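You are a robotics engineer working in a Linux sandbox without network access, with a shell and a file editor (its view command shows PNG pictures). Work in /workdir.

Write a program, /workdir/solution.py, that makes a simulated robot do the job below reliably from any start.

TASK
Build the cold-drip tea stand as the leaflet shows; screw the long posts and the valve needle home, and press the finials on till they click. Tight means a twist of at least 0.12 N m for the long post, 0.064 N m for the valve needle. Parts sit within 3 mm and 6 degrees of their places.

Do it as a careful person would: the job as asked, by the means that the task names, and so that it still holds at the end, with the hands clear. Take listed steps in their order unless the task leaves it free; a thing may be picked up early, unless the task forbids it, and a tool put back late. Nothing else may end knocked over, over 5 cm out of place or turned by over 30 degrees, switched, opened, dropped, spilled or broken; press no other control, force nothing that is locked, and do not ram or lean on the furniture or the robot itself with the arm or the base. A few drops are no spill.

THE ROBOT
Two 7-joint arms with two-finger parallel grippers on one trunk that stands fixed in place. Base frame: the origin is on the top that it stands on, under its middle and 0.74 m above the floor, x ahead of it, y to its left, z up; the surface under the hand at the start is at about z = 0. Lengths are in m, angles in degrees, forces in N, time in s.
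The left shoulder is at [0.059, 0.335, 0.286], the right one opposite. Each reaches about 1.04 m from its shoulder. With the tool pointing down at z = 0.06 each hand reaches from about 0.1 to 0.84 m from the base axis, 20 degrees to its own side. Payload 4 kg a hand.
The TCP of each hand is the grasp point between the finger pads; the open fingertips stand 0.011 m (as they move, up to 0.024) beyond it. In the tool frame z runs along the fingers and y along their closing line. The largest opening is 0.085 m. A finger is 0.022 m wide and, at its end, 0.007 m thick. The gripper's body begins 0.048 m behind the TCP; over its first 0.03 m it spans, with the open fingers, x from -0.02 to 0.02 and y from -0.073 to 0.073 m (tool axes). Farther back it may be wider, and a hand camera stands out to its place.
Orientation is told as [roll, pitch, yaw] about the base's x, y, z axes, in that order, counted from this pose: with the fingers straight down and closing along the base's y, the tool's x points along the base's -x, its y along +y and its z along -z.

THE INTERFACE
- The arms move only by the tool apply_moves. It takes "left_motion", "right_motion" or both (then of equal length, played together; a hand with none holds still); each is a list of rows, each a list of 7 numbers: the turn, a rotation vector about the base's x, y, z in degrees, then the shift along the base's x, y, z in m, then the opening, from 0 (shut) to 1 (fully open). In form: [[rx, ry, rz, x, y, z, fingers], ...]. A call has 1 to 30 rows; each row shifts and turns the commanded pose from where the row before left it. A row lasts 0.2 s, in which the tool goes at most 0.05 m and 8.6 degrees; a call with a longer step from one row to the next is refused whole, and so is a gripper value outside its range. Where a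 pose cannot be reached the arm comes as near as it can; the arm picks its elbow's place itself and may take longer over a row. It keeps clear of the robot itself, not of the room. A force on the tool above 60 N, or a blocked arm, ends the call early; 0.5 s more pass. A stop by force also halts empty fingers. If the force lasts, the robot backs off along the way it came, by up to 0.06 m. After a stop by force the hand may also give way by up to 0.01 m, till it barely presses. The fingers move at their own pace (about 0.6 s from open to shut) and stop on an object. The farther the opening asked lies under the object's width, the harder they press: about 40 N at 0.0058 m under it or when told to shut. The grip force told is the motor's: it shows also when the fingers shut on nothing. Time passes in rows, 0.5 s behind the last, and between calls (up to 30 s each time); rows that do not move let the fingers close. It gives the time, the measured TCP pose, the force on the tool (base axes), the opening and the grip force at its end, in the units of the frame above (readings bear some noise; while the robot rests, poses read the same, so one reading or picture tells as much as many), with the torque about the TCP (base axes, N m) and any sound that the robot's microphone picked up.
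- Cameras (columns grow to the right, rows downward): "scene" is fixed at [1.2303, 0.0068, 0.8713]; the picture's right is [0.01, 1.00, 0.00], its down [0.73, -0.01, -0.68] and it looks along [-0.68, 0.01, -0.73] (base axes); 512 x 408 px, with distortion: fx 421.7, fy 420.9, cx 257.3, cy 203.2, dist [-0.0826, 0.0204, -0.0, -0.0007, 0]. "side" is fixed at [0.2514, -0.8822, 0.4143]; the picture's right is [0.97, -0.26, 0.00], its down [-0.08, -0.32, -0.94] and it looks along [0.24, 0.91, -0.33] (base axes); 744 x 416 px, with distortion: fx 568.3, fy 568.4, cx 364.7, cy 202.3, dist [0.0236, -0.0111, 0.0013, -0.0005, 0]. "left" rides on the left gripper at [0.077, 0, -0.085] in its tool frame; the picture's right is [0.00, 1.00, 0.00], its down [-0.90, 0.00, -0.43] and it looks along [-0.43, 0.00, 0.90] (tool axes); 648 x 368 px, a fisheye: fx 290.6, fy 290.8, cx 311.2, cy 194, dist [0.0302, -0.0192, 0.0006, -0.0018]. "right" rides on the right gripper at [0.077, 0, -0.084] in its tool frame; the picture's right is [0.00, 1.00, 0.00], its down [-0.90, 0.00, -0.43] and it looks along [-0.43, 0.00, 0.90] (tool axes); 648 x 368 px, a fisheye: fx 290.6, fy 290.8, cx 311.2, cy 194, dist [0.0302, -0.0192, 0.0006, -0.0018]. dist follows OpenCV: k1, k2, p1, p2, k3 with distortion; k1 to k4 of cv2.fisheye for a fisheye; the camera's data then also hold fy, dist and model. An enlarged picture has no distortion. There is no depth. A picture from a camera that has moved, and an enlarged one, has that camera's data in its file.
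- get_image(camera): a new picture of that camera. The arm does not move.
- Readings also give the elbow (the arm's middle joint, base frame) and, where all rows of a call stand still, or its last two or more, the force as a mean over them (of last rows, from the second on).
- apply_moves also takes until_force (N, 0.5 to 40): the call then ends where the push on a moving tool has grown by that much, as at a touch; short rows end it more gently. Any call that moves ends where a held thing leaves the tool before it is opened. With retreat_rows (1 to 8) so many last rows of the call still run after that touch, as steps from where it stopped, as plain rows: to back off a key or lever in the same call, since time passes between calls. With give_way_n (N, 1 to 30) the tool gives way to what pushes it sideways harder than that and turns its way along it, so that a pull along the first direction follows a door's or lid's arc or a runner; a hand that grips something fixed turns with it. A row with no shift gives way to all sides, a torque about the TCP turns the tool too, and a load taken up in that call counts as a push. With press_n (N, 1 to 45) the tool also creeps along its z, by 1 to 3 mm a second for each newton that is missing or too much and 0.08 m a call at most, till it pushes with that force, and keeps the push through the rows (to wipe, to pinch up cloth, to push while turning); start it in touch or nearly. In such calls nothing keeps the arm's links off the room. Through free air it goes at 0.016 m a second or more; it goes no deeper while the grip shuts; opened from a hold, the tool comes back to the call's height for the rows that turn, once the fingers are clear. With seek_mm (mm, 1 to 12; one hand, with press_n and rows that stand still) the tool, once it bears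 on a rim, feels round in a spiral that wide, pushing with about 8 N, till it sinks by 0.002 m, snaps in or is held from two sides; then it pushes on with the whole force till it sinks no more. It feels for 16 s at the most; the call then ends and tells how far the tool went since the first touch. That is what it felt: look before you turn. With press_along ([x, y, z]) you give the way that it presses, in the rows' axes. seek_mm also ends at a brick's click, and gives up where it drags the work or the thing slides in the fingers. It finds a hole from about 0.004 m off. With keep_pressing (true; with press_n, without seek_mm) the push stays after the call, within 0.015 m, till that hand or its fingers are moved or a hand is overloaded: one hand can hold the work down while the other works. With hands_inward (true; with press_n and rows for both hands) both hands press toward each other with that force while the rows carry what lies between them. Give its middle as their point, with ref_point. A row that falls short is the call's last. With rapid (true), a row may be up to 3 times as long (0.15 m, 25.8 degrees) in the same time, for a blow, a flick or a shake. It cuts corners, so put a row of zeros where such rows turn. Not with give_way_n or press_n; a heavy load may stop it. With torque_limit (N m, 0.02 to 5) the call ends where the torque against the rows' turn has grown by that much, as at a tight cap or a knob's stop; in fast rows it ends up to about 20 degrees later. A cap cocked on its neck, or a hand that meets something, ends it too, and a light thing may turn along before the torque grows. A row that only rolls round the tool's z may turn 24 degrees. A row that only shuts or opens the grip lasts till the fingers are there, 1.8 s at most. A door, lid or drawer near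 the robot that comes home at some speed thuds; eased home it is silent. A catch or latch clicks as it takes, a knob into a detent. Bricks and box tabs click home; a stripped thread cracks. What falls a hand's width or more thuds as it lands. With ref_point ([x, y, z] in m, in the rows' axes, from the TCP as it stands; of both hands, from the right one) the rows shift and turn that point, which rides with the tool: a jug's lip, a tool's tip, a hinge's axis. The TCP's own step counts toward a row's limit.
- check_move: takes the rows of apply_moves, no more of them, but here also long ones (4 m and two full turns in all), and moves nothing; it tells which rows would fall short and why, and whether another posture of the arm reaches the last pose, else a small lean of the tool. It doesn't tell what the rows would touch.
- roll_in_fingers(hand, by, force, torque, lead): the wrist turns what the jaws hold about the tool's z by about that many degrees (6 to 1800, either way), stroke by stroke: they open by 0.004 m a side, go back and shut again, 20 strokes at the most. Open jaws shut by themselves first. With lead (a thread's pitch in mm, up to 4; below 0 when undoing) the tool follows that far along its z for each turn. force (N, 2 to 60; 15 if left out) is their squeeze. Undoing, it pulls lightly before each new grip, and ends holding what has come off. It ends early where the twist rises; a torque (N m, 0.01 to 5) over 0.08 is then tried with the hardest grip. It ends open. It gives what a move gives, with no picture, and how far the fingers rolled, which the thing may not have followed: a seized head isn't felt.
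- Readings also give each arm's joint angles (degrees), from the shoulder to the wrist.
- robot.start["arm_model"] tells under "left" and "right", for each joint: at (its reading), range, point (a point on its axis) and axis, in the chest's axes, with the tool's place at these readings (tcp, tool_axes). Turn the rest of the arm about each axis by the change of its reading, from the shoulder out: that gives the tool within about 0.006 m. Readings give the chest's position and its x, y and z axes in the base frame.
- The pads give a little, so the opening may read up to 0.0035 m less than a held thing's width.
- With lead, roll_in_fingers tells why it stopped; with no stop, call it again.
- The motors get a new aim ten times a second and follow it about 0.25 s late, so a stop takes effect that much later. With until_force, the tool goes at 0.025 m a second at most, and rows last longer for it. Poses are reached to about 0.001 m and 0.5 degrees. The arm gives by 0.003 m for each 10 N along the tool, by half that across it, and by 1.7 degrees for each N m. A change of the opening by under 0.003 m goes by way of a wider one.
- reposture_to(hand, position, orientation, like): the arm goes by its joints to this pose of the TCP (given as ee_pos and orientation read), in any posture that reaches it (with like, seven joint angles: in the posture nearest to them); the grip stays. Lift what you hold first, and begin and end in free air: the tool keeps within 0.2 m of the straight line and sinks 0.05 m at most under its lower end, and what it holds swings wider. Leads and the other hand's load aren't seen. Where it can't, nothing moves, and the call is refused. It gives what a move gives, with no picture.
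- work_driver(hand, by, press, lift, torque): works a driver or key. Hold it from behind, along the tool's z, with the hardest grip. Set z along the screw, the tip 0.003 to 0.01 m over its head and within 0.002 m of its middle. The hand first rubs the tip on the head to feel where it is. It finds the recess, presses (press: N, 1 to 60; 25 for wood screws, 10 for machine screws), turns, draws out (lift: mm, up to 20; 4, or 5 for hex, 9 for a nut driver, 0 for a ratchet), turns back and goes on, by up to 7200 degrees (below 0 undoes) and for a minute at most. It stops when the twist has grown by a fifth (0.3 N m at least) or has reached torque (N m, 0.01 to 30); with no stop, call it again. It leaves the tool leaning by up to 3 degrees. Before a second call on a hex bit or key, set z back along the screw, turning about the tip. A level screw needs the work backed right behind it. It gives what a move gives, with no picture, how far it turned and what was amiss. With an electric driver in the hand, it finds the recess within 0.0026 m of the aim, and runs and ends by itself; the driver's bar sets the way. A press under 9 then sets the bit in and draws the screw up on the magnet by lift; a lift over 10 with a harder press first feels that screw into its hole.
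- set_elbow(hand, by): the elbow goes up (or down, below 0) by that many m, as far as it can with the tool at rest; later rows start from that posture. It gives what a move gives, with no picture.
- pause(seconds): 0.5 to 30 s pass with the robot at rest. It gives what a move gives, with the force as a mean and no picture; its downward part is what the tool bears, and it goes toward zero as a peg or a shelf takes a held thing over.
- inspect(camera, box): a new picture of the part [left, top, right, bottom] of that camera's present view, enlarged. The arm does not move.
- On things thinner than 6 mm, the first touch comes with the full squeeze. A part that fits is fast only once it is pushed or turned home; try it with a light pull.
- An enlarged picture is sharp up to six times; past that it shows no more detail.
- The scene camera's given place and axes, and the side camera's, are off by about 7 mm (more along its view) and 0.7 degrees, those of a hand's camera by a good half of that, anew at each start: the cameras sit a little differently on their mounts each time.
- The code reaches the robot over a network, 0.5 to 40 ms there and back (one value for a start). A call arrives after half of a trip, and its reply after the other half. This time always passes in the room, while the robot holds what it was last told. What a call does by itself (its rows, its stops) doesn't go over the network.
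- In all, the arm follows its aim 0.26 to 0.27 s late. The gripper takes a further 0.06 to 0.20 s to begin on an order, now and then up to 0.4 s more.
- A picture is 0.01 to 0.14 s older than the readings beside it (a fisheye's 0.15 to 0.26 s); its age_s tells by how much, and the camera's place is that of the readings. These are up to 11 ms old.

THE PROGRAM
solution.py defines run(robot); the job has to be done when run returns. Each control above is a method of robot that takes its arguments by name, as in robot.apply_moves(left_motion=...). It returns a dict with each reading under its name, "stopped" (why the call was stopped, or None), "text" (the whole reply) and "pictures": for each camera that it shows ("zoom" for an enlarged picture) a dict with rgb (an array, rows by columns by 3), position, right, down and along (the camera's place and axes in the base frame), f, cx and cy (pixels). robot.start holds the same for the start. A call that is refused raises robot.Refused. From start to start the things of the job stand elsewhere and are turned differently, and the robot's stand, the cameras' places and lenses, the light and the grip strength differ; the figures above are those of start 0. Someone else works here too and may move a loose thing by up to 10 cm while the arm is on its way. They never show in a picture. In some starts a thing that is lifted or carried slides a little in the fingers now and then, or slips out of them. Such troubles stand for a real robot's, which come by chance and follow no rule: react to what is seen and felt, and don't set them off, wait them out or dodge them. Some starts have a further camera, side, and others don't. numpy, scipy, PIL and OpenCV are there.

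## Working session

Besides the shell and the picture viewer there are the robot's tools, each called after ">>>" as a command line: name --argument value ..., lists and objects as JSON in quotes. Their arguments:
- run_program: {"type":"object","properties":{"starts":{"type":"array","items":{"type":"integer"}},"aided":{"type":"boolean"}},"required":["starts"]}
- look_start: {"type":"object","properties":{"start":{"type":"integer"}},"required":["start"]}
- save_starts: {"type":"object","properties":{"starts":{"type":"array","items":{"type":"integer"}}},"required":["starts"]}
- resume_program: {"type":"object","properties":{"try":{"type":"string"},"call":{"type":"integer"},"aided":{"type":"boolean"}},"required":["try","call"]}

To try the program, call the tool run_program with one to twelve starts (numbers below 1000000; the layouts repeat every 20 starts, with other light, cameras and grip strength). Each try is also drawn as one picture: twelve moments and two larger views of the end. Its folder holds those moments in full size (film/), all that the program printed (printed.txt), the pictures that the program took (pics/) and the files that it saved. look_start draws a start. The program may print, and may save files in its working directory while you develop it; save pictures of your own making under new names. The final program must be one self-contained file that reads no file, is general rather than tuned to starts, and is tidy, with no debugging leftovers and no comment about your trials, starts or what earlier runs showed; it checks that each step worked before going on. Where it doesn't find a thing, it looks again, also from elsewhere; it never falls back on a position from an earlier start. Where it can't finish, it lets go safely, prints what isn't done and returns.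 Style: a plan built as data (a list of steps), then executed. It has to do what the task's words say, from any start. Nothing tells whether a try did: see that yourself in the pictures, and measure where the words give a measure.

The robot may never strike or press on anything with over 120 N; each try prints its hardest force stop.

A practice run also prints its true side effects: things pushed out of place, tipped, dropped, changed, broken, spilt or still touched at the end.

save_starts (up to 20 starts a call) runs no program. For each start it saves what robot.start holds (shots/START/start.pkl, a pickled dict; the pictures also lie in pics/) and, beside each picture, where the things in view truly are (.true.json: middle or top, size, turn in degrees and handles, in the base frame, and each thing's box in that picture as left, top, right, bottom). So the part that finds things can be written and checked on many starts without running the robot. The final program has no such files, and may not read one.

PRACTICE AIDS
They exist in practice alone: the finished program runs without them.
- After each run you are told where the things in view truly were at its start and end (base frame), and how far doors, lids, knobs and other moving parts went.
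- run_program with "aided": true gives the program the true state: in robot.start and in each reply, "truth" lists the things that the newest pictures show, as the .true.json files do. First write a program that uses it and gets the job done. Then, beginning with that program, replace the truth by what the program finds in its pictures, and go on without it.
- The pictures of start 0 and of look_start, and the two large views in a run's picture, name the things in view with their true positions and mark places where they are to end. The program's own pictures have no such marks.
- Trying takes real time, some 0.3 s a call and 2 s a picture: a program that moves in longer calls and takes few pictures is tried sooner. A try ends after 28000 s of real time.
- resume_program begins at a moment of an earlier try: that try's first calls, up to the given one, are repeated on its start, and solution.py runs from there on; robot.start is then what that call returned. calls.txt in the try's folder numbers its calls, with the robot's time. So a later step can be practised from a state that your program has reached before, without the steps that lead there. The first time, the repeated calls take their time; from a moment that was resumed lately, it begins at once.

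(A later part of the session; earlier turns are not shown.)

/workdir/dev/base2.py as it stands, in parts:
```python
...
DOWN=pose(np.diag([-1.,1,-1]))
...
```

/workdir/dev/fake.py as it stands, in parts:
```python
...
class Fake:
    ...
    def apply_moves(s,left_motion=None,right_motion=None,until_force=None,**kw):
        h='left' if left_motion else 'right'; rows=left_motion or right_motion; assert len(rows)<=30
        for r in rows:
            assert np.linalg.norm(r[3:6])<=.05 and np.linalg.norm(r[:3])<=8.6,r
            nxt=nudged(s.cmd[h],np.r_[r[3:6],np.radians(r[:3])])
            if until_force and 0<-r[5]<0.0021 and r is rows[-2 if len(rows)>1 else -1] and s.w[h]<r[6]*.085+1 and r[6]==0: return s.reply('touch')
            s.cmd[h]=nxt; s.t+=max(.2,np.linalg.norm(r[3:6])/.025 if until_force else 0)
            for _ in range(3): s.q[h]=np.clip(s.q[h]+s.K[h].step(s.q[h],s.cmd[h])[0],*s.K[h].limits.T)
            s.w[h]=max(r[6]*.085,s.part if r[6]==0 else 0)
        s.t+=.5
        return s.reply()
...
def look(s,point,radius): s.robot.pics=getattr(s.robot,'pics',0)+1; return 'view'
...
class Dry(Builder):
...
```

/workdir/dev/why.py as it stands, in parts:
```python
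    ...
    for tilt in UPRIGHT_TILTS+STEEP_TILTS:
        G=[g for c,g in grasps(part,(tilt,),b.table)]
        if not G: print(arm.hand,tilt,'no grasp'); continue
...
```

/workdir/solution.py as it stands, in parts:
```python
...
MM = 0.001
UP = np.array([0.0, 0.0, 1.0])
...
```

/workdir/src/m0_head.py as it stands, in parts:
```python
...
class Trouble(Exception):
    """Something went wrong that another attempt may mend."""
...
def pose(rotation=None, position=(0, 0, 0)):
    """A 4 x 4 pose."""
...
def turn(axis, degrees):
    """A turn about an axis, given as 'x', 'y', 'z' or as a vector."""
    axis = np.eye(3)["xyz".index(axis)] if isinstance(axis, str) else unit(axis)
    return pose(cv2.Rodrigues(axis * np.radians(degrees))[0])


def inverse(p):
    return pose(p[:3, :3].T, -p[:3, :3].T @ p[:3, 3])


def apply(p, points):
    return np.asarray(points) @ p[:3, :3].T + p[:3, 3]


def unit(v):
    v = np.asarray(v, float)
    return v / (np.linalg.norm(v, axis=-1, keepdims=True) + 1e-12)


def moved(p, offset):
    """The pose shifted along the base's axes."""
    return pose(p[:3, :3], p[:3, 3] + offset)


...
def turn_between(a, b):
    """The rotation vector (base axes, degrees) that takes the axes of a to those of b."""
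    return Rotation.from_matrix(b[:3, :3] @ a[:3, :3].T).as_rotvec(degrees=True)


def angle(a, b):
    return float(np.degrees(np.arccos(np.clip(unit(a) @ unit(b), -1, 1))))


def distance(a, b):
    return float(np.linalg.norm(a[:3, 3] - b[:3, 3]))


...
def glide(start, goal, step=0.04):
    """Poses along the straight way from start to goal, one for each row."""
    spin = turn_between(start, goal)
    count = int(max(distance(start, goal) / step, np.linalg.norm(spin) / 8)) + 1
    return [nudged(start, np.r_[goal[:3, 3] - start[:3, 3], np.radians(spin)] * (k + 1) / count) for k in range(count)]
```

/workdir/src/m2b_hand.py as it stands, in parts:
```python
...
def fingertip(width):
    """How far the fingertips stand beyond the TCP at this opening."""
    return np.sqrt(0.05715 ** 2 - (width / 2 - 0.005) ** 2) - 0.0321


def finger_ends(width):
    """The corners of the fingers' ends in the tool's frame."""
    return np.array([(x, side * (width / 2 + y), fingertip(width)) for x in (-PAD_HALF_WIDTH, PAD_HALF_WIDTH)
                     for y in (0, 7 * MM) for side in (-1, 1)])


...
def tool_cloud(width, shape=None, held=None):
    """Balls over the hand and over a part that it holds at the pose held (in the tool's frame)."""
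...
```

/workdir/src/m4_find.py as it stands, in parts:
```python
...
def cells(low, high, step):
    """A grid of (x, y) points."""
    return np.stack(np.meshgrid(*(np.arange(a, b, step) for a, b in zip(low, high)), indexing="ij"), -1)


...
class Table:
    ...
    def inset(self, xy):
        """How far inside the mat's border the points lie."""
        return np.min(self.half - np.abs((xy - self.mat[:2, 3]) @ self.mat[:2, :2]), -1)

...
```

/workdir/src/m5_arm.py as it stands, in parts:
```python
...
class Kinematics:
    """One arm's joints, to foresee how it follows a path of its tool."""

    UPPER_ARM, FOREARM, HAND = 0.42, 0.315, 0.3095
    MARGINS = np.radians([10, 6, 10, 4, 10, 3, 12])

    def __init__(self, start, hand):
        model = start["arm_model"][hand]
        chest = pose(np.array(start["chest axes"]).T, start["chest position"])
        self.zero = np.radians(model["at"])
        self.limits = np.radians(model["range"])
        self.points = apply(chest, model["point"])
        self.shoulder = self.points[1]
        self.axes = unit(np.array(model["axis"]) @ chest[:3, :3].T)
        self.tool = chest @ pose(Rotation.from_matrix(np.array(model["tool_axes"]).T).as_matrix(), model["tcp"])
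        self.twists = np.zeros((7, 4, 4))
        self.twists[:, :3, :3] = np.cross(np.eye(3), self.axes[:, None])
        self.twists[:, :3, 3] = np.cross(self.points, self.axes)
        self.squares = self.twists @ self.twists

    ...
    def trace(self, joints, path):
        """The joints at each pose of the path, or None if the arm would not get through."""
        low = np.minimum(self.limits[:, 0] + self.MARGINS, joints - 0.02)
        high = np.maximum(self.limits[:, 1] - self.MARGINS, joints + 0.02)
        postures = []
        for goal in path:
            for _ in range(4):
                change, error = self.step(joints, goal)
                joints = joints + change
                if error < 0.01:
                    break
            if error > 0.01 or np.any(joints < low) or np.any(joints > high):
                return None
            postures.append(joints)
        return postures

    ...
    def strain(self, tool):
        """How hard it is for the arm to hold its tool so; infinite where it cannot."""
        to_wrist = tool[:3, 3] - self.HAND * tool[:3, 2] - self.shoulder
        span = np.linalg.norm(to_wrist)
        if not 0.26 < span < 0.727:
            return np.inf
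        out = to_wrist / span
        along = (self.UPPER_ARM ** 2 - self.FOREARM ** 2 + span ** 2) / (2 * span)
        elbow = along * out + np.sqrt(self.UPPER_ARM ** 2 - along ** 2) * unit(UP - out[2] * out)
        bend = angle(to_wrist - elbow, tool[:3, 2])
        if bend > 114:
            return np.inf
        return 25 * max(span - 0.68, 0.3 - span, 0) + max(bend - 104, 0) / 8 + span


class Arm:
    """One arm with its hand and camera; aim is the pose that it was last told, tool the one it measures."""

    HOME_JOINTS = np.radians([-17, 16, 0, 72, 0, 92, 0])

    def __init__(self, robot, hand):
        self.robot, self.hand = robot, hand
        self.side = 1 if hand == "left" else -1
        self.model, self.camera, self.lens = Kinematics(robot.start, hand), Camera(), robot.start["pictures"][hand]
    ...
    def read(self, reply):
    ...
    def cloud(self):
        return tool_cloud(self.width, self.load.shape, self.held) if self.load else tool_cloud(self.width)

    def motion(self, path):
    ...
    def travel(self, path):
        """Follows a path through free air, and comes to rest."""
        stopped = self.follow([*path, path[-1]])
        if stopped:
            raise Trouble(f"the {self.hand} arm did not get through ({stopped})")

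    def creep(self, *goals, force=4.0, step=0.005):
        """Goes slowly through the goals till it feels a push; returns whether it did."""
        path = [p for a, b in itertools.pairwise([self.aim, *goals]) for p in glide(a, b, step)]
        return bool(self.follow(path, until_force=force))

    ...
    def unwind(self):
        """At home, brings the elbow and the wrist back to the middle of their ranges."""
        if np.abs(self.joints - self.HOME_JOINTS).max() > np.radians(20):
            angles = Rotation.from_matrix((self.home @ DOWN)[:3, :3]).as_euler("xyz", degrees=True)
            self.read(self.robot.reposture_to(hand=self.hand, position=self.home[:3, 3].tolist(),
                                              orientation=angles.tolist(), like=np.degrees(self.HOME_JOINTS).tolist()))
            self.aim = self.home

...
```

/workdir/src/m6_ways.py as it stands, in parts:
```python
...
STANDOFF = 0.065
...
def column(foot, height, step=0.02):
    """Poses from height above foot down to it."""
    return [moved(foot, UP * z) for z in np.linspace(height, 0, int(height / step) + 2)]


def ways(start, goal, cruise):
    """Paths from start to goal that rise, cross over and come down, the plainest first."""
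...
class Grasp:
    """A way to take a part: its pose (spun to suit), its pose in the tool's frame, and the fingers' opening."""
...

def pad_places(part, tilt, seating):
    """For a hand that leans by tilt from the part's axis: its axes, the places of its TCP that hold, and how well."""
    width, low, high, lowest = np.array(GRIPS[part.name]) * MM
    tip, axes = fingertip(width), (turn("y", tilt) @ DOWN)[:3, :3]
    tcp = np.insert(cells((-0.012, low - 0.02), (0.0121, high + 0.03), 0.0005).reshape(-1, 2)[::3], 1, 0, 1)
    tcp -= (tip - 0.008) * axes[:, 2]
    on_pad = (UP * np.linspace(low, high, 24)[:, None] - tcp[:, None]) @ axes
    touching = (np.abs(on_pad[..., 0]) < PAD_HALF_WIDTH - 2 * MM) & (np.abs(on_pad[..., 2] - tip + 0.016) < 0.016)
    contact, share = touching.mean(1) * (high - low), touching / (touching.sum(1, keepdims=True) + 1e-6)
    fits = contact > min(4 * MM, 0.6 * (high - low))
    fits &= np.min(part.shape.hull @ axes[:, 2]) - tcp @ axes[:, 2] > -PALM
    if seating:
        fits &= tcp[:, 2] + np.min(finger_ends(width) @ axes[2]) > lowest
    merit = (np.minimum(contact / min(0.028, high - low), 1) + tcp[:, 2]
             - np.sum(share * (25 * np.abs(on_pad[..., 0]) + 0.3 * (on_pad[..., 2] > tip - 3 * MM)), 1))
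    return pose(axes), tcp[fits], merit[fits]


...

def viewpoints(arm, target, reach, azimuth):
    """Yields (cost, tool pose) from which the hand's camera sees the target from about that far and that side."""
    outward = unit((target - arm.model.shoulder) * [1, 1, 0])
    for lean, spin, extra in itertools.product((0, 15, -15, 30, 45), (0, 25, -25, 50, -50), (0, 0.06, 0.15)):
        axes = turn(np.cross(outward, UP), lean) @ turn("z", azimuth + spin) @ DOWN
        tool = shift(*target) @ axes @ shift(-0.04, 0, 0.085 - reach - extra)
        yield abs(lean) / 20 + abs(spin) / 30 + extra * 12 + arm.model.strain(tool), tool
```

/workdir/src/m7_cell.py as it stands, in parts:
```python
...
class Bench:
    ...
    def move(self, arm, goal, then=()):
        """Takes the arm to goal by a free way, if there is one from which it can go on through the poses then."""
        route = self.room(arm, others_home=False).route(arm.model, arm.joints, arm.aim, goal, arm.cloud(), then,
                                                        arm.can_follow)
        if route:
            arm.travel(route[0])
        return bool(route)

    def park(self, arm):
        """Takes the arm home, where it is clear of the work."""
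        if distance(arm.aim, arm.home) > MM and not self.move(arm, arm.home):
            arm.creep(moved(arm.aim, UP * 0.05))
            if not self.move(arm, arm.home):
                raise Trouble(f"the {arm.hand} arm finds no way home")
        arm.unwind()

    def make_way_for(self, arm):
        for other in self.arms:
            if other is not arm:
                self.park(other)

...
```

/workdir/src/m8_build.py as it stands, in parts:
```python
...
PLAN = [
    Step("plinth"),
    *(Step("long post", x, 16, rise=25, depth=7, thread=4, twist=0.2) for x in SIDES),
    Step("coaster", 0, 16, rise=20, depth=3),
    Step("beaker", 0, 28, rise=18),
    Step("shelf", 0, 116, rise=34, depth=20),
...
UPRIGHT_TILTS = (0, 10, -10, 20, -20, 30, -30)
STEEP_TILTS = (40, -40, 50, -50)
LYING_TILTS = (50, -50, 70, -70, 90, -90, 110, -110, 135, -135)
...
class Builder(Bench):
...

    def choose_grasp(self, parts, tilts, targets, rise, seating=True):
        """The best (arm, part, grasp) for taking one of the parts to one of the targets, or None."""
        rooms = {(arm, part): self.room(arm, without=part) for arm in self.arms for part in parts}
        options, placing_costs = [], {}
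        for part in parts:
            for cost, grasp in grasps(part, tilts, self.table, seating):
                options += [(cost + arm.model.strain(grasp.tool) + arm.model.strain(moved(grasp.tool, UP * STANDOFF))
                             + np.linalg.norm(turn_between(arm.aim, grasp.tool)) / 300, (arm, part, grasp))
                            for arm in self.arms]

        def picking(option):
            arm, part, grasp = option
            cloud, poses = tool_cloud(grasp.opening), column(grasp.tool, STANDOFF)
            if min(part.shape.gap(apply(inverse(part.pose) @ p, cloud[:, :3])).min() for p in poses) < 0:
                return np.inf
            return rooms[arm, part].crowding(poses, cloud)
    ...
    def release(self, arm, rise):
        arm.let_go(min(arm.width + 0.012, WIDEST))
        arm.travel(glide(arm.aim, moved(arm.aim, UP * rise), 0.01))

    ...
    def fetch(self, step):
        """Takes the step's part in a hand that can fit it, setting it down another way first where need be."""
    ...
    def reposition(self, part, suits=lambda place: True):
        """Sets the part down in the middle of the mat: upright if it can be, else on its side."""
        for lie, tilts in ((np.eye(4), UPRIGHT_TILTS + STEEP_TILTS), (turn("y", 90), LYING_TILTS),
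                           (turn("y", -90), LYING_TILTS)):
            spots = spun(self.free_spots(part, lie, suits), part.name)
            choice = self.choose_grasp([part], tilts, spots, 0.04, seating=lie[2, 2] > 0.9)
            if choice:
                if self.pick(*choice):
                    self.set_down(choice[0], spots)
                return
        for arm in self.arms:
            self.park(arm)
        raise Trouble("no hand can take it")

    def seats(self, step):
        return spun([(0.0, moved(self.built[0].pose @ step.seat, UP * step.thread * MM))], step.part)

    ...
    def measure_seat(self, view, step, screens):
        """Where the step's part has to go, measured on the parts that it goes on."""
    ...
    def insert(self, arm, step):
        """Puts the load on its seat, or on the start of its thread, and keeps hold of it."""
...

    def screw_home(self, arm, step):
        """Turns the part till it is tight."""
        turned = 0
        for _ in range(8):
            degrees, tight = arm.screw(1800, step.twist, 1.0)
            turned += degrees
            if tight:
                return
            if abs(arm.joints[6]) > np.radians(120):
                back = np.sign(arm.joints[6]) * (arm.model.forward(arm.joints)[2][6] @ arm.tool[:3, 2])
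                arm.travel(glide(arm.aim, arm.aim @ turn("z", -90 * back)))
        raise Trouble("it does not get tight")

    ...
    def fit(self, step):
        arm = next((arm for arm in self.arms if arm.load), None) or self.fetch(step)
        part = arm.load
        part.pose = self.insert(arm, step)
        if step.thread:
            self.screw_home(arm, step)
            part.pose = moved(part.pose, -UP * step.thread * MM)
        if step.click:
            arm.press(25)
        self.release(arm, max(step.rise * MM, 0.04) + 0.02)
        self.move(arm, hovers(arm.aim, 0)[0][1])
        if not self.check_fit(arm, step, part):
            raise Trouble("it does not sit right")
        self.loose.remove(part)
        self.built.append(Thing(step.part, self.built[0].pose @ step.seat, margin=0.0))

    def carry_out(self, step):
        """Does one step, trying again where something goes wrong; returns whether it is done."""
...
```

```bash
cd /workdir; python3 - <<'E'
s=open('src/m6_ways.py').read()
a=s.index('def pad_places('); b=s.index('def viewpoints')
s=s[:a]+'''def pad_places(part, tilt, up):
    """For a hand that leans by tilt from the part's axis: its axes, the places of its TCP that hold, and how well.

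    up is the direction in the part's frame that points up as it is put down.
    """
    width, low, high, lowest = np.array(GRIPS[part.name]) * MM
    tip, axes = fingertip(width), (turn("y", tilt) @ DOWN)[:3, :3]
    tcp = np.insert(cells((-0.012, low - 0.02), (0.0121, high + 0.03), 0.0005).reshape(-1, 2)[::3], 1, 0, 1)
    tcp -= (tip - 0.008) * axes[:, 2]
    on_pad = (UP * np.linspace(low, high, 24)[:, None] - tcp[:, None]) @ axes
    touching = (np.abs(on_pad[..., 0]) < PAD_HALF_WIDTH - 2 * MM) & (np.abs(on_pad[..., 2] - tip + 0.016) < 0.016)
    contact, share = touching.mean(1) * (high - low), touching / (touching.sum(1, keepdims=True) + 1e-6)
    floor = lowest if up[2] > 0.9 else np.min(part.shape.hull @ up) + 2 * MM
    fits = ((contact > min(4 * MM, 0.6 * (high - low)))
            & (np.min(part.shape.hull @ axes[:, 2]) - tcp @ axes[:, 2] > -PALM)
            & (tcp @ up + np.min(finger_ends(width) @ axes.T @ up) > floor))
    merit = (np.minimum(contact / min(0.028, high - low), 1)
             - np.sum(share * (25 * np.abs(on_pad[..., 0]) + 0.3 * (on_pad[..., 2] > tip - 3 * MM)), 1))
    return pose(axes), tcp[fits], merit[fits]


def grasps(part, tilts, up, table):
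    """Yields (cost, Grasp) for hands that lean by the tilts from the part's axis, from all sides."""
    width, low, high, _ = np.array(GRIPS[part.name]) * MM
    spins = range(0, 360, 180 if part.name == "shelf" else 15)
    ends = (1, -1) if high - low > 0.05 and part.tilt > 30 else (1,)
    for tilt in tilts:
        axes, tcp, merit = pad_places(part, tilt, up)
        for spin, spare in itertools.product(spins, (0.018, 0.01)):
            place, opening = part.pose @ turn("z", spin), min(width + spare, WIDEST)
            tool = place @ axes
            lean = angle(tool[:3, 2], -UP)
            if lean > 58 or not len(tcp):
                continue
            tips = np.concatenate([finger_ends(width), finger_ends(opening)]) @ tool[:3, :3].T
            tips = apply(place, tcp)[:, None] + tips
            clear = np.all(tips[..., 2] > MAT_TOP * (table.inset(tips[..., :2]) > -3 * MM) + 1.5 * MM, 1)
            for end in ends if clear.any() else ():
                best = np.where(clear, merit + end * tcp[:, 2], -np.inf).argmax()
                cost = (lean + abs(tilt)) / 35 + 2 * (1 - merit[best]) + 2 * abs(tool[2, 1])
                yield (cost + 0.7 * (spare < 0.015) + 0.5 * (end < 0),
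                       Grasp(place, inverse(moved(axes, tcp[best])), opening, tilt))


'''+s[b:]
open('src/m6_ways.py','w').write(s)
s=open('src/m8_build.py').read()
s=s.replace("def choose_grasp(self, parts, tilts, targets, rise, seating=True):","def choose_grasp(self, parts, tilts, targets, rise):")
s=s.replace("        for part in parts:\n            for cost, grasp in grasps(part, tilts, self.table, seating):","        for part in parts if targets else ():\n            for cost, grasp in grasps(part, tilts, targets[0][1][2, :3], self.table):")
s=s.replace("self.choose_grasp([part], tilts, spots, 0.04, seating=lie[2, 2] > 0.9)","self.choose_grasp([part], tilts, spots, 0.04)")
s=s.replace("STEEP_TILTS = (40, -40, 50, -50)","STEEP_TILTS = (40, -40, 50, -50, 60, -60, 70, -70)")
s=s.replace("+ np.linalg.norm(turn_between(arm.aim, grasp.tool)) / 300, (arm, part, grasp))","+ np.linalg.norm(turn_between(arm.aim, grasp.tool)) / 300 + 0.3 * arm.is_home(),\n                             (arm, part, grasp))")
s=s.replace('''            self.screw_home(arm, step)
''','''            if angle(arm.aim[:3, 2], -UP) > 5:
                arm = self.grip_upright(arm, step)
            self.screw_home(arm, step)
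''')
s=s.replace('''    def screw_home(self''','''    def grip_upright(self, arm, step):
        """Lets go of a part that stands on its thread, and grips it again from straight above."""
        part = arm.load
        self.release(arm, STANDOFF)
        choice = self.choose_grasp([part], (0,), self.seats(step), 0.005)
        if not choice:
            raise Trouble("no hand can turn it")
        arm, _, grasp = choice
        self.make_way_for(arm)
        arm.opening = grasp.opening + 0.01
        if not self.move(arm, moved(grasp.tool, UP * STANDOFF), column(grasp.tool, STANDOFF)):
            raise Trouble("there is no way to it")
        seat = self.measure_seat(arm.look(part.pose[:3, 3], 0.11), step, [(part.shape, part.pose)])
        tool = moved(grasp.tool, (seat - part.pose)[:3, 3] * [1, 1, 0])
        arm.aim = arm.tool
        if arm.creep(moved(tool, UP * 0.04), tool):
            arm.travel(glide(arm.aim, moved(tool, UP * STANDOFF), 0.01))
            raise Trouble("the fingers met something on the way down")
        return arm

    def screw_home(self''')
open('src/m8_build.py','w').write(s)
s=open('src/m5_arm.py').read()
s=s.replace("else tool_cloud(self.width)\n","else tool_cloud(self.opening)\n\n    def is_home(self):\n        return distance(self.aim, self.home) < MM\n")
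open('src/m5_arm.py','w').write(s)
s=open('src/m7_cell.py').read()
s=s.replace("if distance(arm.aim, arm.home) > MM and not self.move","if not arm.is_home() and not self.move")
open('src/m7_cell.py','w').write(s)
E
sed -i 's/grasps(part,(tilt,),b.table)/grasps(part,(tilt,),UP,b.table)/' dev/why.py
export OMP_NUM_THREADS=1; (timeout 560 python3 dev/fake.py 1 4 6 9 10 2 > /tmp/a.txt 2>&1 &  timeout 560 python3 dev/fake.py 11 15 18 19 5 > /tmp/b.txt 2>&1; wait); cat /tmp/a.txt /tmp/b.txt | uniq -c | cut -c1-420
```

```text
      1 needle: no hand can turn it
      1 1 views 6 [3, 3] long :R long :R coast:R beake:R shelf:R dripp:L10 strai:L sprea:L short:L short:L-60 (down) short:R shelf:R finia:R60 (down) (study 2) finia:R-20 finia:R tank:L20 needl:L20 needl:L lid:L20 | robot 871s calls 248 pics 77 rep 4 cpu 69s
      5 short post: the right arm finds no way home
      1 the right arm finds no way home
      1 4 views 6 [3, 3] long :R long :L coast:L beake:L shelf:L dripp:L10 strai:L sprea:L short:R short:L-90 (down) short:R60 (down) FAILED short post | robot 574s calls 158 pics 49 rep 4 cpu 25s
      5 short post: the right arm finds no way home
      1 the right arm finds no way home
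      1 6 views 6 [3, 3] long :R long :L coast:L beake:L shelf:L dripp:L strai:L sprea:L short:L-90 (down) short:R-60 (down) FAILED short post | robot 561s calls 148 pics 46 rep 4 cpu 20s
      1 needle: no hand can turn it
      1 9 views 6 [3, 3] long :R long :R coast:L40 (down) coast:L beake:R shelf:R dripp:L strai:L sprea:L10 short:L10 short:L-90 (down) short:R70 (down) short:R shelf:R finia:L finia:R tank:R needl:L20 needl:L lid:L20 | robot 950s calls 272 pics 83 rep 7 cpu 50s
      1 needle: no hand can turn it
      1 10 views 6 [3, 3] long :R long :R coast:L beake:R shelf:R dripp:L strai:R sprea:L short:L short:L-90 (down) short:R70 (down) short:R10 shelf:R finia:R-30 finia:L tank:L needl:L10 needl:L lid:L10 | robot 907s calls 259 pics 78 rep 7 cpu 44s
      1 needle: no hand can turn it
      1 2 views 6 [3, 3] long :R long :R coast:L30 (down) coast:L beake:L10 shelf:L dripp:L strai:L sprea:L10 short:L short:L shelf:R finia:L finia:R-10 tank:L needl:L20 needl:L lid:R-30 | robot 858s calls 243 pics 73 rep 5 cpu 37s
```

```bash
cd /workdir; python3 - <<'E'
s=open('src/m8_build.py').read()
a=s.index('    def grip_upright'); b=s.index('    def screw_home')
s=s[:a]+s[b:]
s=s.replace('''            if angle(arm.aim[:3, 2], -UP) > 5:
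                arm = self.grip_upright(arm, step)
            self.screw_home(arm, step)
''','''            if angle(arm.aim[:3, 2], -UP) > 6:
                self.release(arm, STANDOFF)
                arm = self.fetch(step)
                part, part.pose = arm.load, self.insert(arm, step)
            self.screw_home(arm, step)
''')
open('src/m8_build.py','w').write(s)
E
cat > dev/why2.py <<'E'
exec(open('/workdir/dev/fake.py').read().split("if __name__")[0])
i,n=int(sys.argv[1]),int(sys.argv[2])
R=Fake(i); b=Dry(R,i)
for step in PLAN[:n]: assert b.carry_out(step)
try: b.fit(PLAN[n])
except Trouble as t: print(t)
print(b.log)
arm=b.arms[1]; print(np.degrees(arm.joints).round(), arm.aim.round(2))
for spin,path in itertools.islice(ways(arm.aim,arm.home,.2),4):
    q=arm.joints
    for k,p in enumerate(path):
        for _ in range(3): q=q+arm.model.step(q,p)[0]
        if k%3==0: print(round(spin),k,p[:3,3].round(2),np.degrees(q).round())
E
export OMP_NUM_THREADS=1; timeout 200 python3 dev/why2.py 4 10 | cut -c1-300
```

```text
the right arm finds no way home
['views 6 [3, 3]', 'long :R', 'long :L', 'coast:L', 'beake:L', 'shelf:L', 'dripp:L10', 'strai:L', 'sprea:L', 'short:R', 'short:L-90', '(down)', 'short:R60', '(down)']
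[-31.  49. -54. 121. 123. -26. -45.] [[ 0.    1.   -0.    0.42]
 [ 0.5   0.    0.87 -0.03]
 [ 0.87 -0.   -0.5   0.19]
 [ 0.    0.    0.    1.  ]]
107 0 [ 0.42 -0.03  0.2 ] [-31.  47. -54. 121. 123. -27. -47.]
107 3 [ 0.42 -0.07  0.22] [-30.  36. -45. 118. 129. -39. -65.]
107 6 [ 0.43 -0.13  0.25] [-29.  25. -35. 113. 138. -52. -90.]
107 9 [ 0.44 -0.19  0.27] [ -28.   19.  -27.  106.  147.  -63. -112.]
107 12 [ 0.45 -0.25  0.3 ] [ -27.   16.  -21.   98.  156.  -72. -132.]
107 15 [ 0.45 -0.31  0.33] [ -25.   15.  -16.   90.  164.  -80. -149.]
107 18 [ 0.46 -0.37  0.36] [ -23.   15.  -12.   82.  172.  -86. -164.]
107 21 [ 0.47 -0.43  0.38] [ -22.   16.   -8.   74.  179.  -91. -177.]
-253 0 [ 0.42 -0.03  0.2 ] [-31.  47. -54. 121. 123. -27. -47.]
-253 3 [ 0.42 -0.05  0.21] [-33.  43. -54. 119. 130. -31. -43.]
-253 6 [ 0.43 -0.08  0.22] [-37.  38. -54. 117. 141. -36. -35.]
-253 9 [ 0.43 -0.11  0.24] [-41.  34. -56. 114. 150. -42. -25.]
-253 12 [ 0.43 -0.14  0.25] [-46.  32. -59. 110. 158. -47. -14.]
-253 15 [ 0.44 -0.18  0.27] [-50.  31. -63. 107. 166. -53.  -2.]
-253 18 [ 0.44 -0.21  0.28] [-54.  31. -68. 103. 173. -59.  12.]
-253 21 [ 0.45 -0.24  0.3 ] [-57.  31. -73.  98. 180. -65.  25.]
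-253 24 [ 0.45 -0.27  0.31] [-59.  33. -77.  94. 188. -71.  40.]
-253 27 [ 0.45 -0.31  0.32] [-61.  35. -82.  90. 195. -78.  55.]
-253 30 [ 0.46 -0.34  0.34] [-61.  37. -87.  86. 202. -85.  70.]
-253 33 [ 0.46 -0.37  0.35] [-61.  40. -91.  81. 209. -92.  87.]
-253 36 [ 0.47 -0.4   0.37] [-60.  42. -95.  77. 216. -99. 105.]
-253 39 [ 0.47 -0.43  0.38] [ -58.   44.  -98.   73.  223. -106.  124.]
107 0 [ 0.42 -0.05  0.2 ] [-31.  43. -50. 120. 125. -32. -54.]
107 3 [ 0.43 -0.1   0.23] [-30.  30. -39. 116. 134. -46. -79.]
107 6 [ 0.44 -0.16  0.25] [ -28.   22.  -30.  110.  142.  -57. -100.]
107 9 [ 0.44 -0.2   0.27] [ -28.   19.  -26.  105.  148.  -64. -114.]
107 12 [ 0.45 -0.26  0.3 ] [ -26.   16.  -20.   98.  156.  -72. -133.]
107 15 [ 0.46 -0.32  0.33] [ -25.   15.  -15.   90.  164.  -80. -149.]
107 18 [ 0.46 -0.38  0.35] [ -23.   15.  -11.   82.  172.  -86. -164.]
107 21 [ 0.47 -0.43  0.38] [ -21.   16.   -7.   74.  179.  -91. -177.]
-253 0 [ 0.42 -0.04  0.2 ] [-32.  46. -54. 120. 126. -28. -44.]
-253 3 [ 0.43 -0.07  0.21] [-35.  40. -54. 118. 137. -33. -37.]
-253 6 [ 0.43 -0.1   0.23] [-39.  36. -55. 116. 147. -39. -28.]
-253 9 [ 0.43 -0.13  0.24] [-44.  33. -58. 112. 155. -45. -17.]
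-253 12 [ 0.44 -0.17  0.26] [-48.  31. -62. 108. 163. -50.  -5.]
-253 15 [ 0.44 -0.19  0.27] [-51.  31. -64. 106. 168. -54.   3.]
-253 18 [ 0.44 -0.22  0.28] [-55.  31. -69. 102. 176. -60.  16.]
-253 21 [ 0.45 -0.25  0.3 ] [-58.  32. -74.  97. 183. -66.  30.]
-253 24 [ 0.45 -0.28  0.31] [-60.  34. -79.  93. 190. -73.  45.]
-253 27 [ 0.46 -0.32  0.33] [-61.  36. -83.  89. 197. -80.  60.]
-253 30 [ 0.46 -0.35  0.34] [-61.  38. -88.  84. 204. -87.  76.]
-253 33 [ 0.46 -0.38  0.36] [-60.  41. -92.  80. 211. -94.  93.]
-253 36 [ 0.47 -0.41  0.37] [ -59.   43.  -95.   76.  219. -101.  111.]
-253 39 [ 0.47 -0.44  0.39] [ -58.   45.  -99.   72.  226. -108.  131.]
```

```bash
cd /workdir; python3 - <<'E'
s=open('src/m5_arm.py').read()
s=s.replace('''    MARGINS = np.radians([10, 6, 10, 4, 10, 3, 12])
''','''    EASY_RANGE = np.radians([(-165, 165), (-20, 115), (-110, 110), (6, 141), (-120, 120), (12, 114), (-163, 163)])
''')
s=s.replace('''        self.limits = np.radians(model["range"])
''','')
s=s.replace('''        low = np.minimum(self.limits[:, 0] + self.MARGINS, joints - 0.02)
        high = np.maximum(self.limits[:, 1] - self.MARGINS, joints + 0.02)
''','''        low = np.minimum(self.EASY_RANGE[:, 0], joints - 0.02)
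        high = np.maximum(self.EASY_RANGE[:, 1], joints + 0.02)
''')
a=s.index('        elbow = along * out'); b=s.index('class Arm:')
s=s[:a]+'''        elbow = along * out + np.sqrt(self.UPPER_ARM ** 2 - along ** 2) * unit(UP - out[2] * out)
        forearm, way = unit(to_wrist - elbow), tool[:3, 2]
        bend = angle(forearm, way)
        roll = angle(way - forearm * (way @ forearm), forearm * (elbow @ forearm) - elbow)
        if not 14 < bend < 114 or roll > 115:
            return np.inf
        return span + 25 * max(span - 0.68, 0.3 - span, 0) + max(bend - 104, 28 - bend, 0) / 8 + max(roll - 60, 0) / 40


'''+s[b:]
open('src/m5_arm.py','w').write(s)
s=open('src/m7_cell.py').read()
a=s.index('        if not arm.is_home() and not self.move'); b=s.index('        arm.unwind()')
s=s[:a]+'''        goals = [arm.home @ turn("z", spin) for spin in (0, 90, -90, 180)]
        if not arm.is_home() and not any(self.move(arm, goal) for goal in goals):
            arm.creep(moved(arm.aim, UP * 0.05))
            if not any(self.move(arm, goal) for goal in goals):
                raise Trouble(f"the {arm.hand} arm finds no way home")
'''+s[b:]
open('src/m7_cell.py','w').write(s)
E
sed -i 's/,\*s.K\[h\].limits.T)/,*np.radians(s.start["arm_model"][h]["range"]).T)/' dev/fake.py
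export OMP_NUM_THREADS=1; (timeout 300 python3 dev/fake.py 1 4 6 9 10 2 > /tmp/a.txt 2>&1 &  V=1 timeout -s INT 150 python3 -u dev/fake.py 11 > /tmp/b.txt 2>&1; wait); cat /tmp/a.txt /tmp/b.txt | uniq -c | cut -c1-420 | head -60
```

```text
      1 1 views 6 [3, 3] long :R long :R coast:R beake:R shelf:R dripp:L10 strai:L sprea:L short:L short:L70 (down) short:L shelf:L finia:R-50 (down) finia:L30 finia:R tank:L20 needl:L20 needl:L lid:L20 | robot 875s calls 250 pics 78 rep 2 cpu 71s
      1 4 views 6 [3, 3] long :R long :L coast:L beake:L shelf:L dripp:L10 strai:L sprea:L short:R short:L-90 (down) short:L-60 (down) short:L shelf:R finia:L finia:L tank:L20 needl:L20 needl:L lid:R-20 | robot 932s calls 264 pics 81 rep 9 cpu 35s
      1 6 views 6 [3, 3] long :R long :L coast:L beake:L shelf:L dripp:L strai:L sprea:L short:L-90 (down) short:L60 (down) short:L (study 0) short:L-90 (down) short:R-60 (down) short:L shelf:L finia:R finia:L tank:L-90 (down) tank:R50 (down) tank:L needl:L20 needl:L lid:R-30 | robot 1037s calls 311 pics 98 rep 7 cpu 49s
      1 9 views 6 [3, 3] long :R long :R coast:L40 (down) coast:L beake:R shelf:R dripp:L strai:L sprea:L10 short:L10 short:L-90 (down) short:L-60 (down) short:L shelf:L finia:L finia:R tank:R needl:L20 needl:L lid:L20 | robot 944s calls 271 pics 83 rep 6 cpu 62s
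      1 10 views 6 [3, 3] long :R long :L coast:L beake:R shelf:R dripp:L strai:R sprea:L short:L short:L-90 (down) short:R60 (down) short:R shelf:L finia:R30 finia:L tank:L needl:L10 needl:L lid:L10 | robot 906s calls 259 pics 78 rep 6 cpu 37s
      1 long post right 0 held [ 0.   0.  91.2] clear 30.4 [ 16.  18. -44. 121.  17.  47.   4.]
      1 long post right 0 held [ 0.   0.  91.2] clear 20.0 [  5.   9. -54. 132.  10.  44.   9.]
      1 coaster right 0 held [-0.5  0.  23.8] clear 9.2 [ 17.  61. -41.  56.  37.  74.  32.]
      1 beaker right -20 held [17.1  0.  53.8] clear 38.0 [  1.  71. -64.  44.  50.  70. 149.]
      1 shelf right 0 held [ 0.   0.  17.3] clear 10.2 [  20.   27.   10.  116.   -7.   38. -141.]
      1 dripper left 0 held [-0.5  0.  47.6] clear 12.7 [ 10.  38.  -5.  89.   4.  54. -32.]
      1 strainer left 0 held [ 0.   0.  59.6] clear 20.0 [ -3.  51.  -6.  58.   5.  71. -10.]
      1 spreader left 60 held [-21.5   0.   28.8] clear 14.3 [  7.  66. -30.  42.  22.  51.  16.]
      1 spreader left 0 held [-0.5  0.  35.5] clear 11.5 [  30.   44.  -45.   96.   36.   56. -133.]
      1 short post left 0 held [ 0.   0.  58.2] clear 25.0 [  23.   58.  -45.   59.   38.   76. -103.]
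      1 short post left 10 held [-9.8  0.  66.3] clear 19.3 [  30.   44.  -45.   88.   44.   65. -110.]
      1 shelf left 0 held [ 0.   0.  17.3] clear 12.7 [  40.   56.  -41.   67.   36.   68. -126.]
      1 finial left -135 held [ 3.9  0.  19.2] clear 2.0 [ 48.  69. -63.  73.  36.  95. 162.]
      1 finial left -110 held [ 6.   0.  17.2] clear 3.8 [ 42.  43. -35.  97.  50.  62.  49.]
      1 finial left -110 held [ 6.   0.  17.2] clear 3.8 [ 41.  44. -36.  97.  51.  62.  49.]
      1 finial left -110 held [ 6.   0.  17.2] clear 3.8 [ 41.  44. -36.  97.  52.  62.  49.]
      1 finial left -110 held [ 6.   0.  17.2] clear 3.8 [ 40.  44. -37.  97.  52.  63.  48.]
      1 finial left -110 held [ 6.   0.  17.2] clear 3.8 [ 40.  44. -38.  97.  53.  63.  48.]
      1 finial left -110 held [ 6.   0.  17.2] clear 3.8 [ 39.  45. -39.  97.  53.  64.  47.]
      1 finial left -110 held [ 6.   0.  17.2] clear 3.8 [ 39.  45. -40.  96.  54.  64.  47.]
      1 finial: no grasp suits it
      1 finial left -110 held [ 6.   0.  17.2] clear 3.8 [ 38.  45. -41.  96.  54.  65.  47.]
      1 finial left -110 held [ 6.   0.  17.2] clear 3.8 [ 38.  46. -42.  96.  55.  65.  46.]
      1 finial left -110 held [ 6.   0.  17.2] clear 3.8 [ 37.  46. -43.  96.  55.  66.  46.]
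      1 finial left -110 held [ 6.   0.  17.2] clear 3.8 [ 37.  46. -44.  96.  56.  66.  45.]
      1 Traceback (most recent call last):
      1   File "/workdir/dev/fake.py", line 76, in <module>
      1     if not b.carry_out(step): b.log.append('FAILED '+step.part); break
      1            ~~~~~~~~~~~^^^^^^
      1   File "/workdir/src/m8_build.py", line 367, in carry_out
      1     self.lay_plinth() if step.part == "plinth" else self.fit(step)
      1                                                     ~~~~~~~~^^^^^^
      1   File "/workdir/src/m8_build.py", line 342, in fit
      1     arm = next((arm for arm in self.arms if arm.load), None) or self.fetch(step)
      1                                                                 ~~~~~~~~~~^^^^^^
      1   File "/workdir/src/m8_build.py", line 229, in fetch
      1     self.reposition(parts[0])
      1     ~~~~~~~~~~~~~~~^^^^^^^^^^
      1   File "/workdir/src/m8_build.py", line 239, in reposition
      1     choice = self.choose_grasp([part], tilts, spots, 0.04)
      1   File "/workdir/src/m8_build.py", line 120, in choose_grasp
      1     for _, (arm, part, grasp) in itertools.islice(cheapest(options, placing, picking), 24):
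      1                                  ~~~~~~~~~~~~~~~~^^^^^^^^^^^^^^^^^^^^^^^^^^^^^^^^^^^^^^^^^
      1   File "/workdir/src/m6_ways.py", line 15, in cheapest
      1     cost += surcharges[stage](option)
      1             ~~~~~~~~~~~~~~~~~^^^^^^^^
      1   File "/workdir/src/m8_build.py", line 117, in placing
      1     placing_costs[key] = next(best, (np.inf,))[0]
      1                          ~~~~^^^^^^^^^^^^^^^^^
      1   File "/workdir/src/m6_ways.py", line 15, in cheapest
      1     cost += surcharges[stage](option)
      1             ~~~~~~~~~~~~~~~~~^^^^^^^^
      1   File "/workdir/src/m8_build.py", line 80, in <lambda>
      1     return cheapest(options, lambda o: room.crowding([o[0], moved(o[0], UP * rise / 2)], hands),
      1                                        ~~~~~~~~~~~~~^^^^^^^^^^^^^^^^^^^^^^^^^^^^^^^^^^^^^^^^^^^
```

```bash
cd /workdir && ls -la . src dev && wc -l src/*.py
```

```text
.:
total 68
drwxr-xr-x  8 agent agent  4096 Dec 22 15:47 .
drwxr-xr-x 22 root  root   4096 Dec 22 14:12 ..
drwxr-xr-x  2 agent agent  4096 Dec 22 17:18 dev
-rw-r--r--  1 agent agent   595 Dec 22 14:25 mont.py
drwxr-xr-x  2 agent agent  4096 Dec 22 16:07 pics
drwxr-xr-x 36 agent agent  4096 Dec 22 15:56 runs
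drwxr-xr-x 22 agent agent  4096 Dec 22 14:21 shots
-rw-r--r--  1 agent agent 20992 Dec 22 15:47 solution.py
drwxr-xr-x  2 agent agent  4096 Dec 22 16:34 src
drwxr-xr-x  3 agent agent  4096 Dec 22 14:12 start0
-rw-r--r--  1 agent agent   698 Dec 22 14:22 tt.py

dev:
total 5996
drwxr-xr-x 2 agent agent    4096 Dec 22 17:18 .
drwxr-xr-x 8 agent agent    4096 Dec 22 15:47 ..
-rw-r--r-- 1 agent agent    3603 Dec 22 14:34 base.py
-rw-r--r-- 1 agent agent    2831 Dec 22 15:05 base2.py
-rw-r--r-- 1 agent agent    1614 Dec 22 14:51 cal1.py
-rw-r--r-- 1 agent agent    1228 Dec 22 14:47 e1.py
-rw-r--r-- 1 agent agent    1124 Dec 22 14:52 e2.py
-rw-r--r-- 1 agent agent    6901 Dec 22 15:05 e3.py
-rw-r--r-- 1 agent agent    1654 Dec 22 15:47 e4.py
-rw-r--r-- 1 agent agent    5135 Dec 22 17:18 fake.py
-rw-r--r-- 1 agent agent    3486 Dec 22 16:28 leaflets.pkl
-rw-r--r-- 1 agent agent    2884 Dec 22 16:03 lib.py
-rw-r--r-- 1 agent agent    2911 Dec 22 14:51 meas.py
-rw-r--r-- 1 agent agent    1170 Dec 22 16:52 mkscene.py
-rw-r--r-- 1 agent agent    6733 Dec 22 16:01 mounts.pkl
-rw-r--r-- 1 agent agent     457 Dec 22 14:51 mounts0.pkl
-rw-r--r-- 1 agent agent 6035652 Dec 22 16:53 scenes.pkl
-rw-r--r-- 1 agent agent     923 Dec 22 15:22 t1.py
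-rw-r--r-- 1 agent agent     764 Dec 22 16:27 t2.py
-rw-r--r-- 1 agent agent     767 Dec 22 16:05 t3.py
-rw-r--r-- 1 agent agent    1159 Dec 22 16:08 t4.py
-rw-r--r-- 1 agent agent    1267 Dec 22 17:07 why.py
-rw-r--r-- 1 agent agent     553 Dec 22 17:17 why2.py

src:
total 116
drwxr-xr-x 2 agent agent  4096 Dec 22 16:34 .
drwxr-xr-x 8 agent agent  4096 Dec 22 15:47 ..
-rw-r--r-- 1 agent agent  2633 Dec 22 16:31 m0_head.py
-rw-r--r-- 1 agent agent  8601 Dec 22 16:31 m1_shapes.py
-rw-r--r-- 1 agent agent  3534 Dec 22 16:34 m2_parts.py
-rw-r--r-- 1 agent agent  2785 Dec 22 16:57 m2b_hand.py
-rw-r--r-- 1 agent agent 11535 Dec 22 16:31 m3_vision.py
-rw-r--r-- 1 agent agent 13890 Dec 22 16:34 m4_find.py
-rw-r--r-- 1 agent agent  9513 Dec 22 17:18 m5_arm.py
-rw-r--r-- 1 agent agent  8891 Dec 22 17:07 m6_ways.py
-rw-r--r-- 1 agent agent  9947 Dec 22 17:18 m7_cell.py
-rw-r--r-- 1 agent agent 19210 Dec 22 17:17 m8_build.py
   94 src/m0_head.py
  190 src/m1_shapes.py
   74 src/m2_parts.py
   61 src/m2b_hand.py
  242 src/m3_vision.py
  261 src/m4_find.py
  188 src/m5_arm.py
  165 src/m6_ways.py
  186 src/m7_cell.py
  393 src/m8_build.py
 1854 total
```

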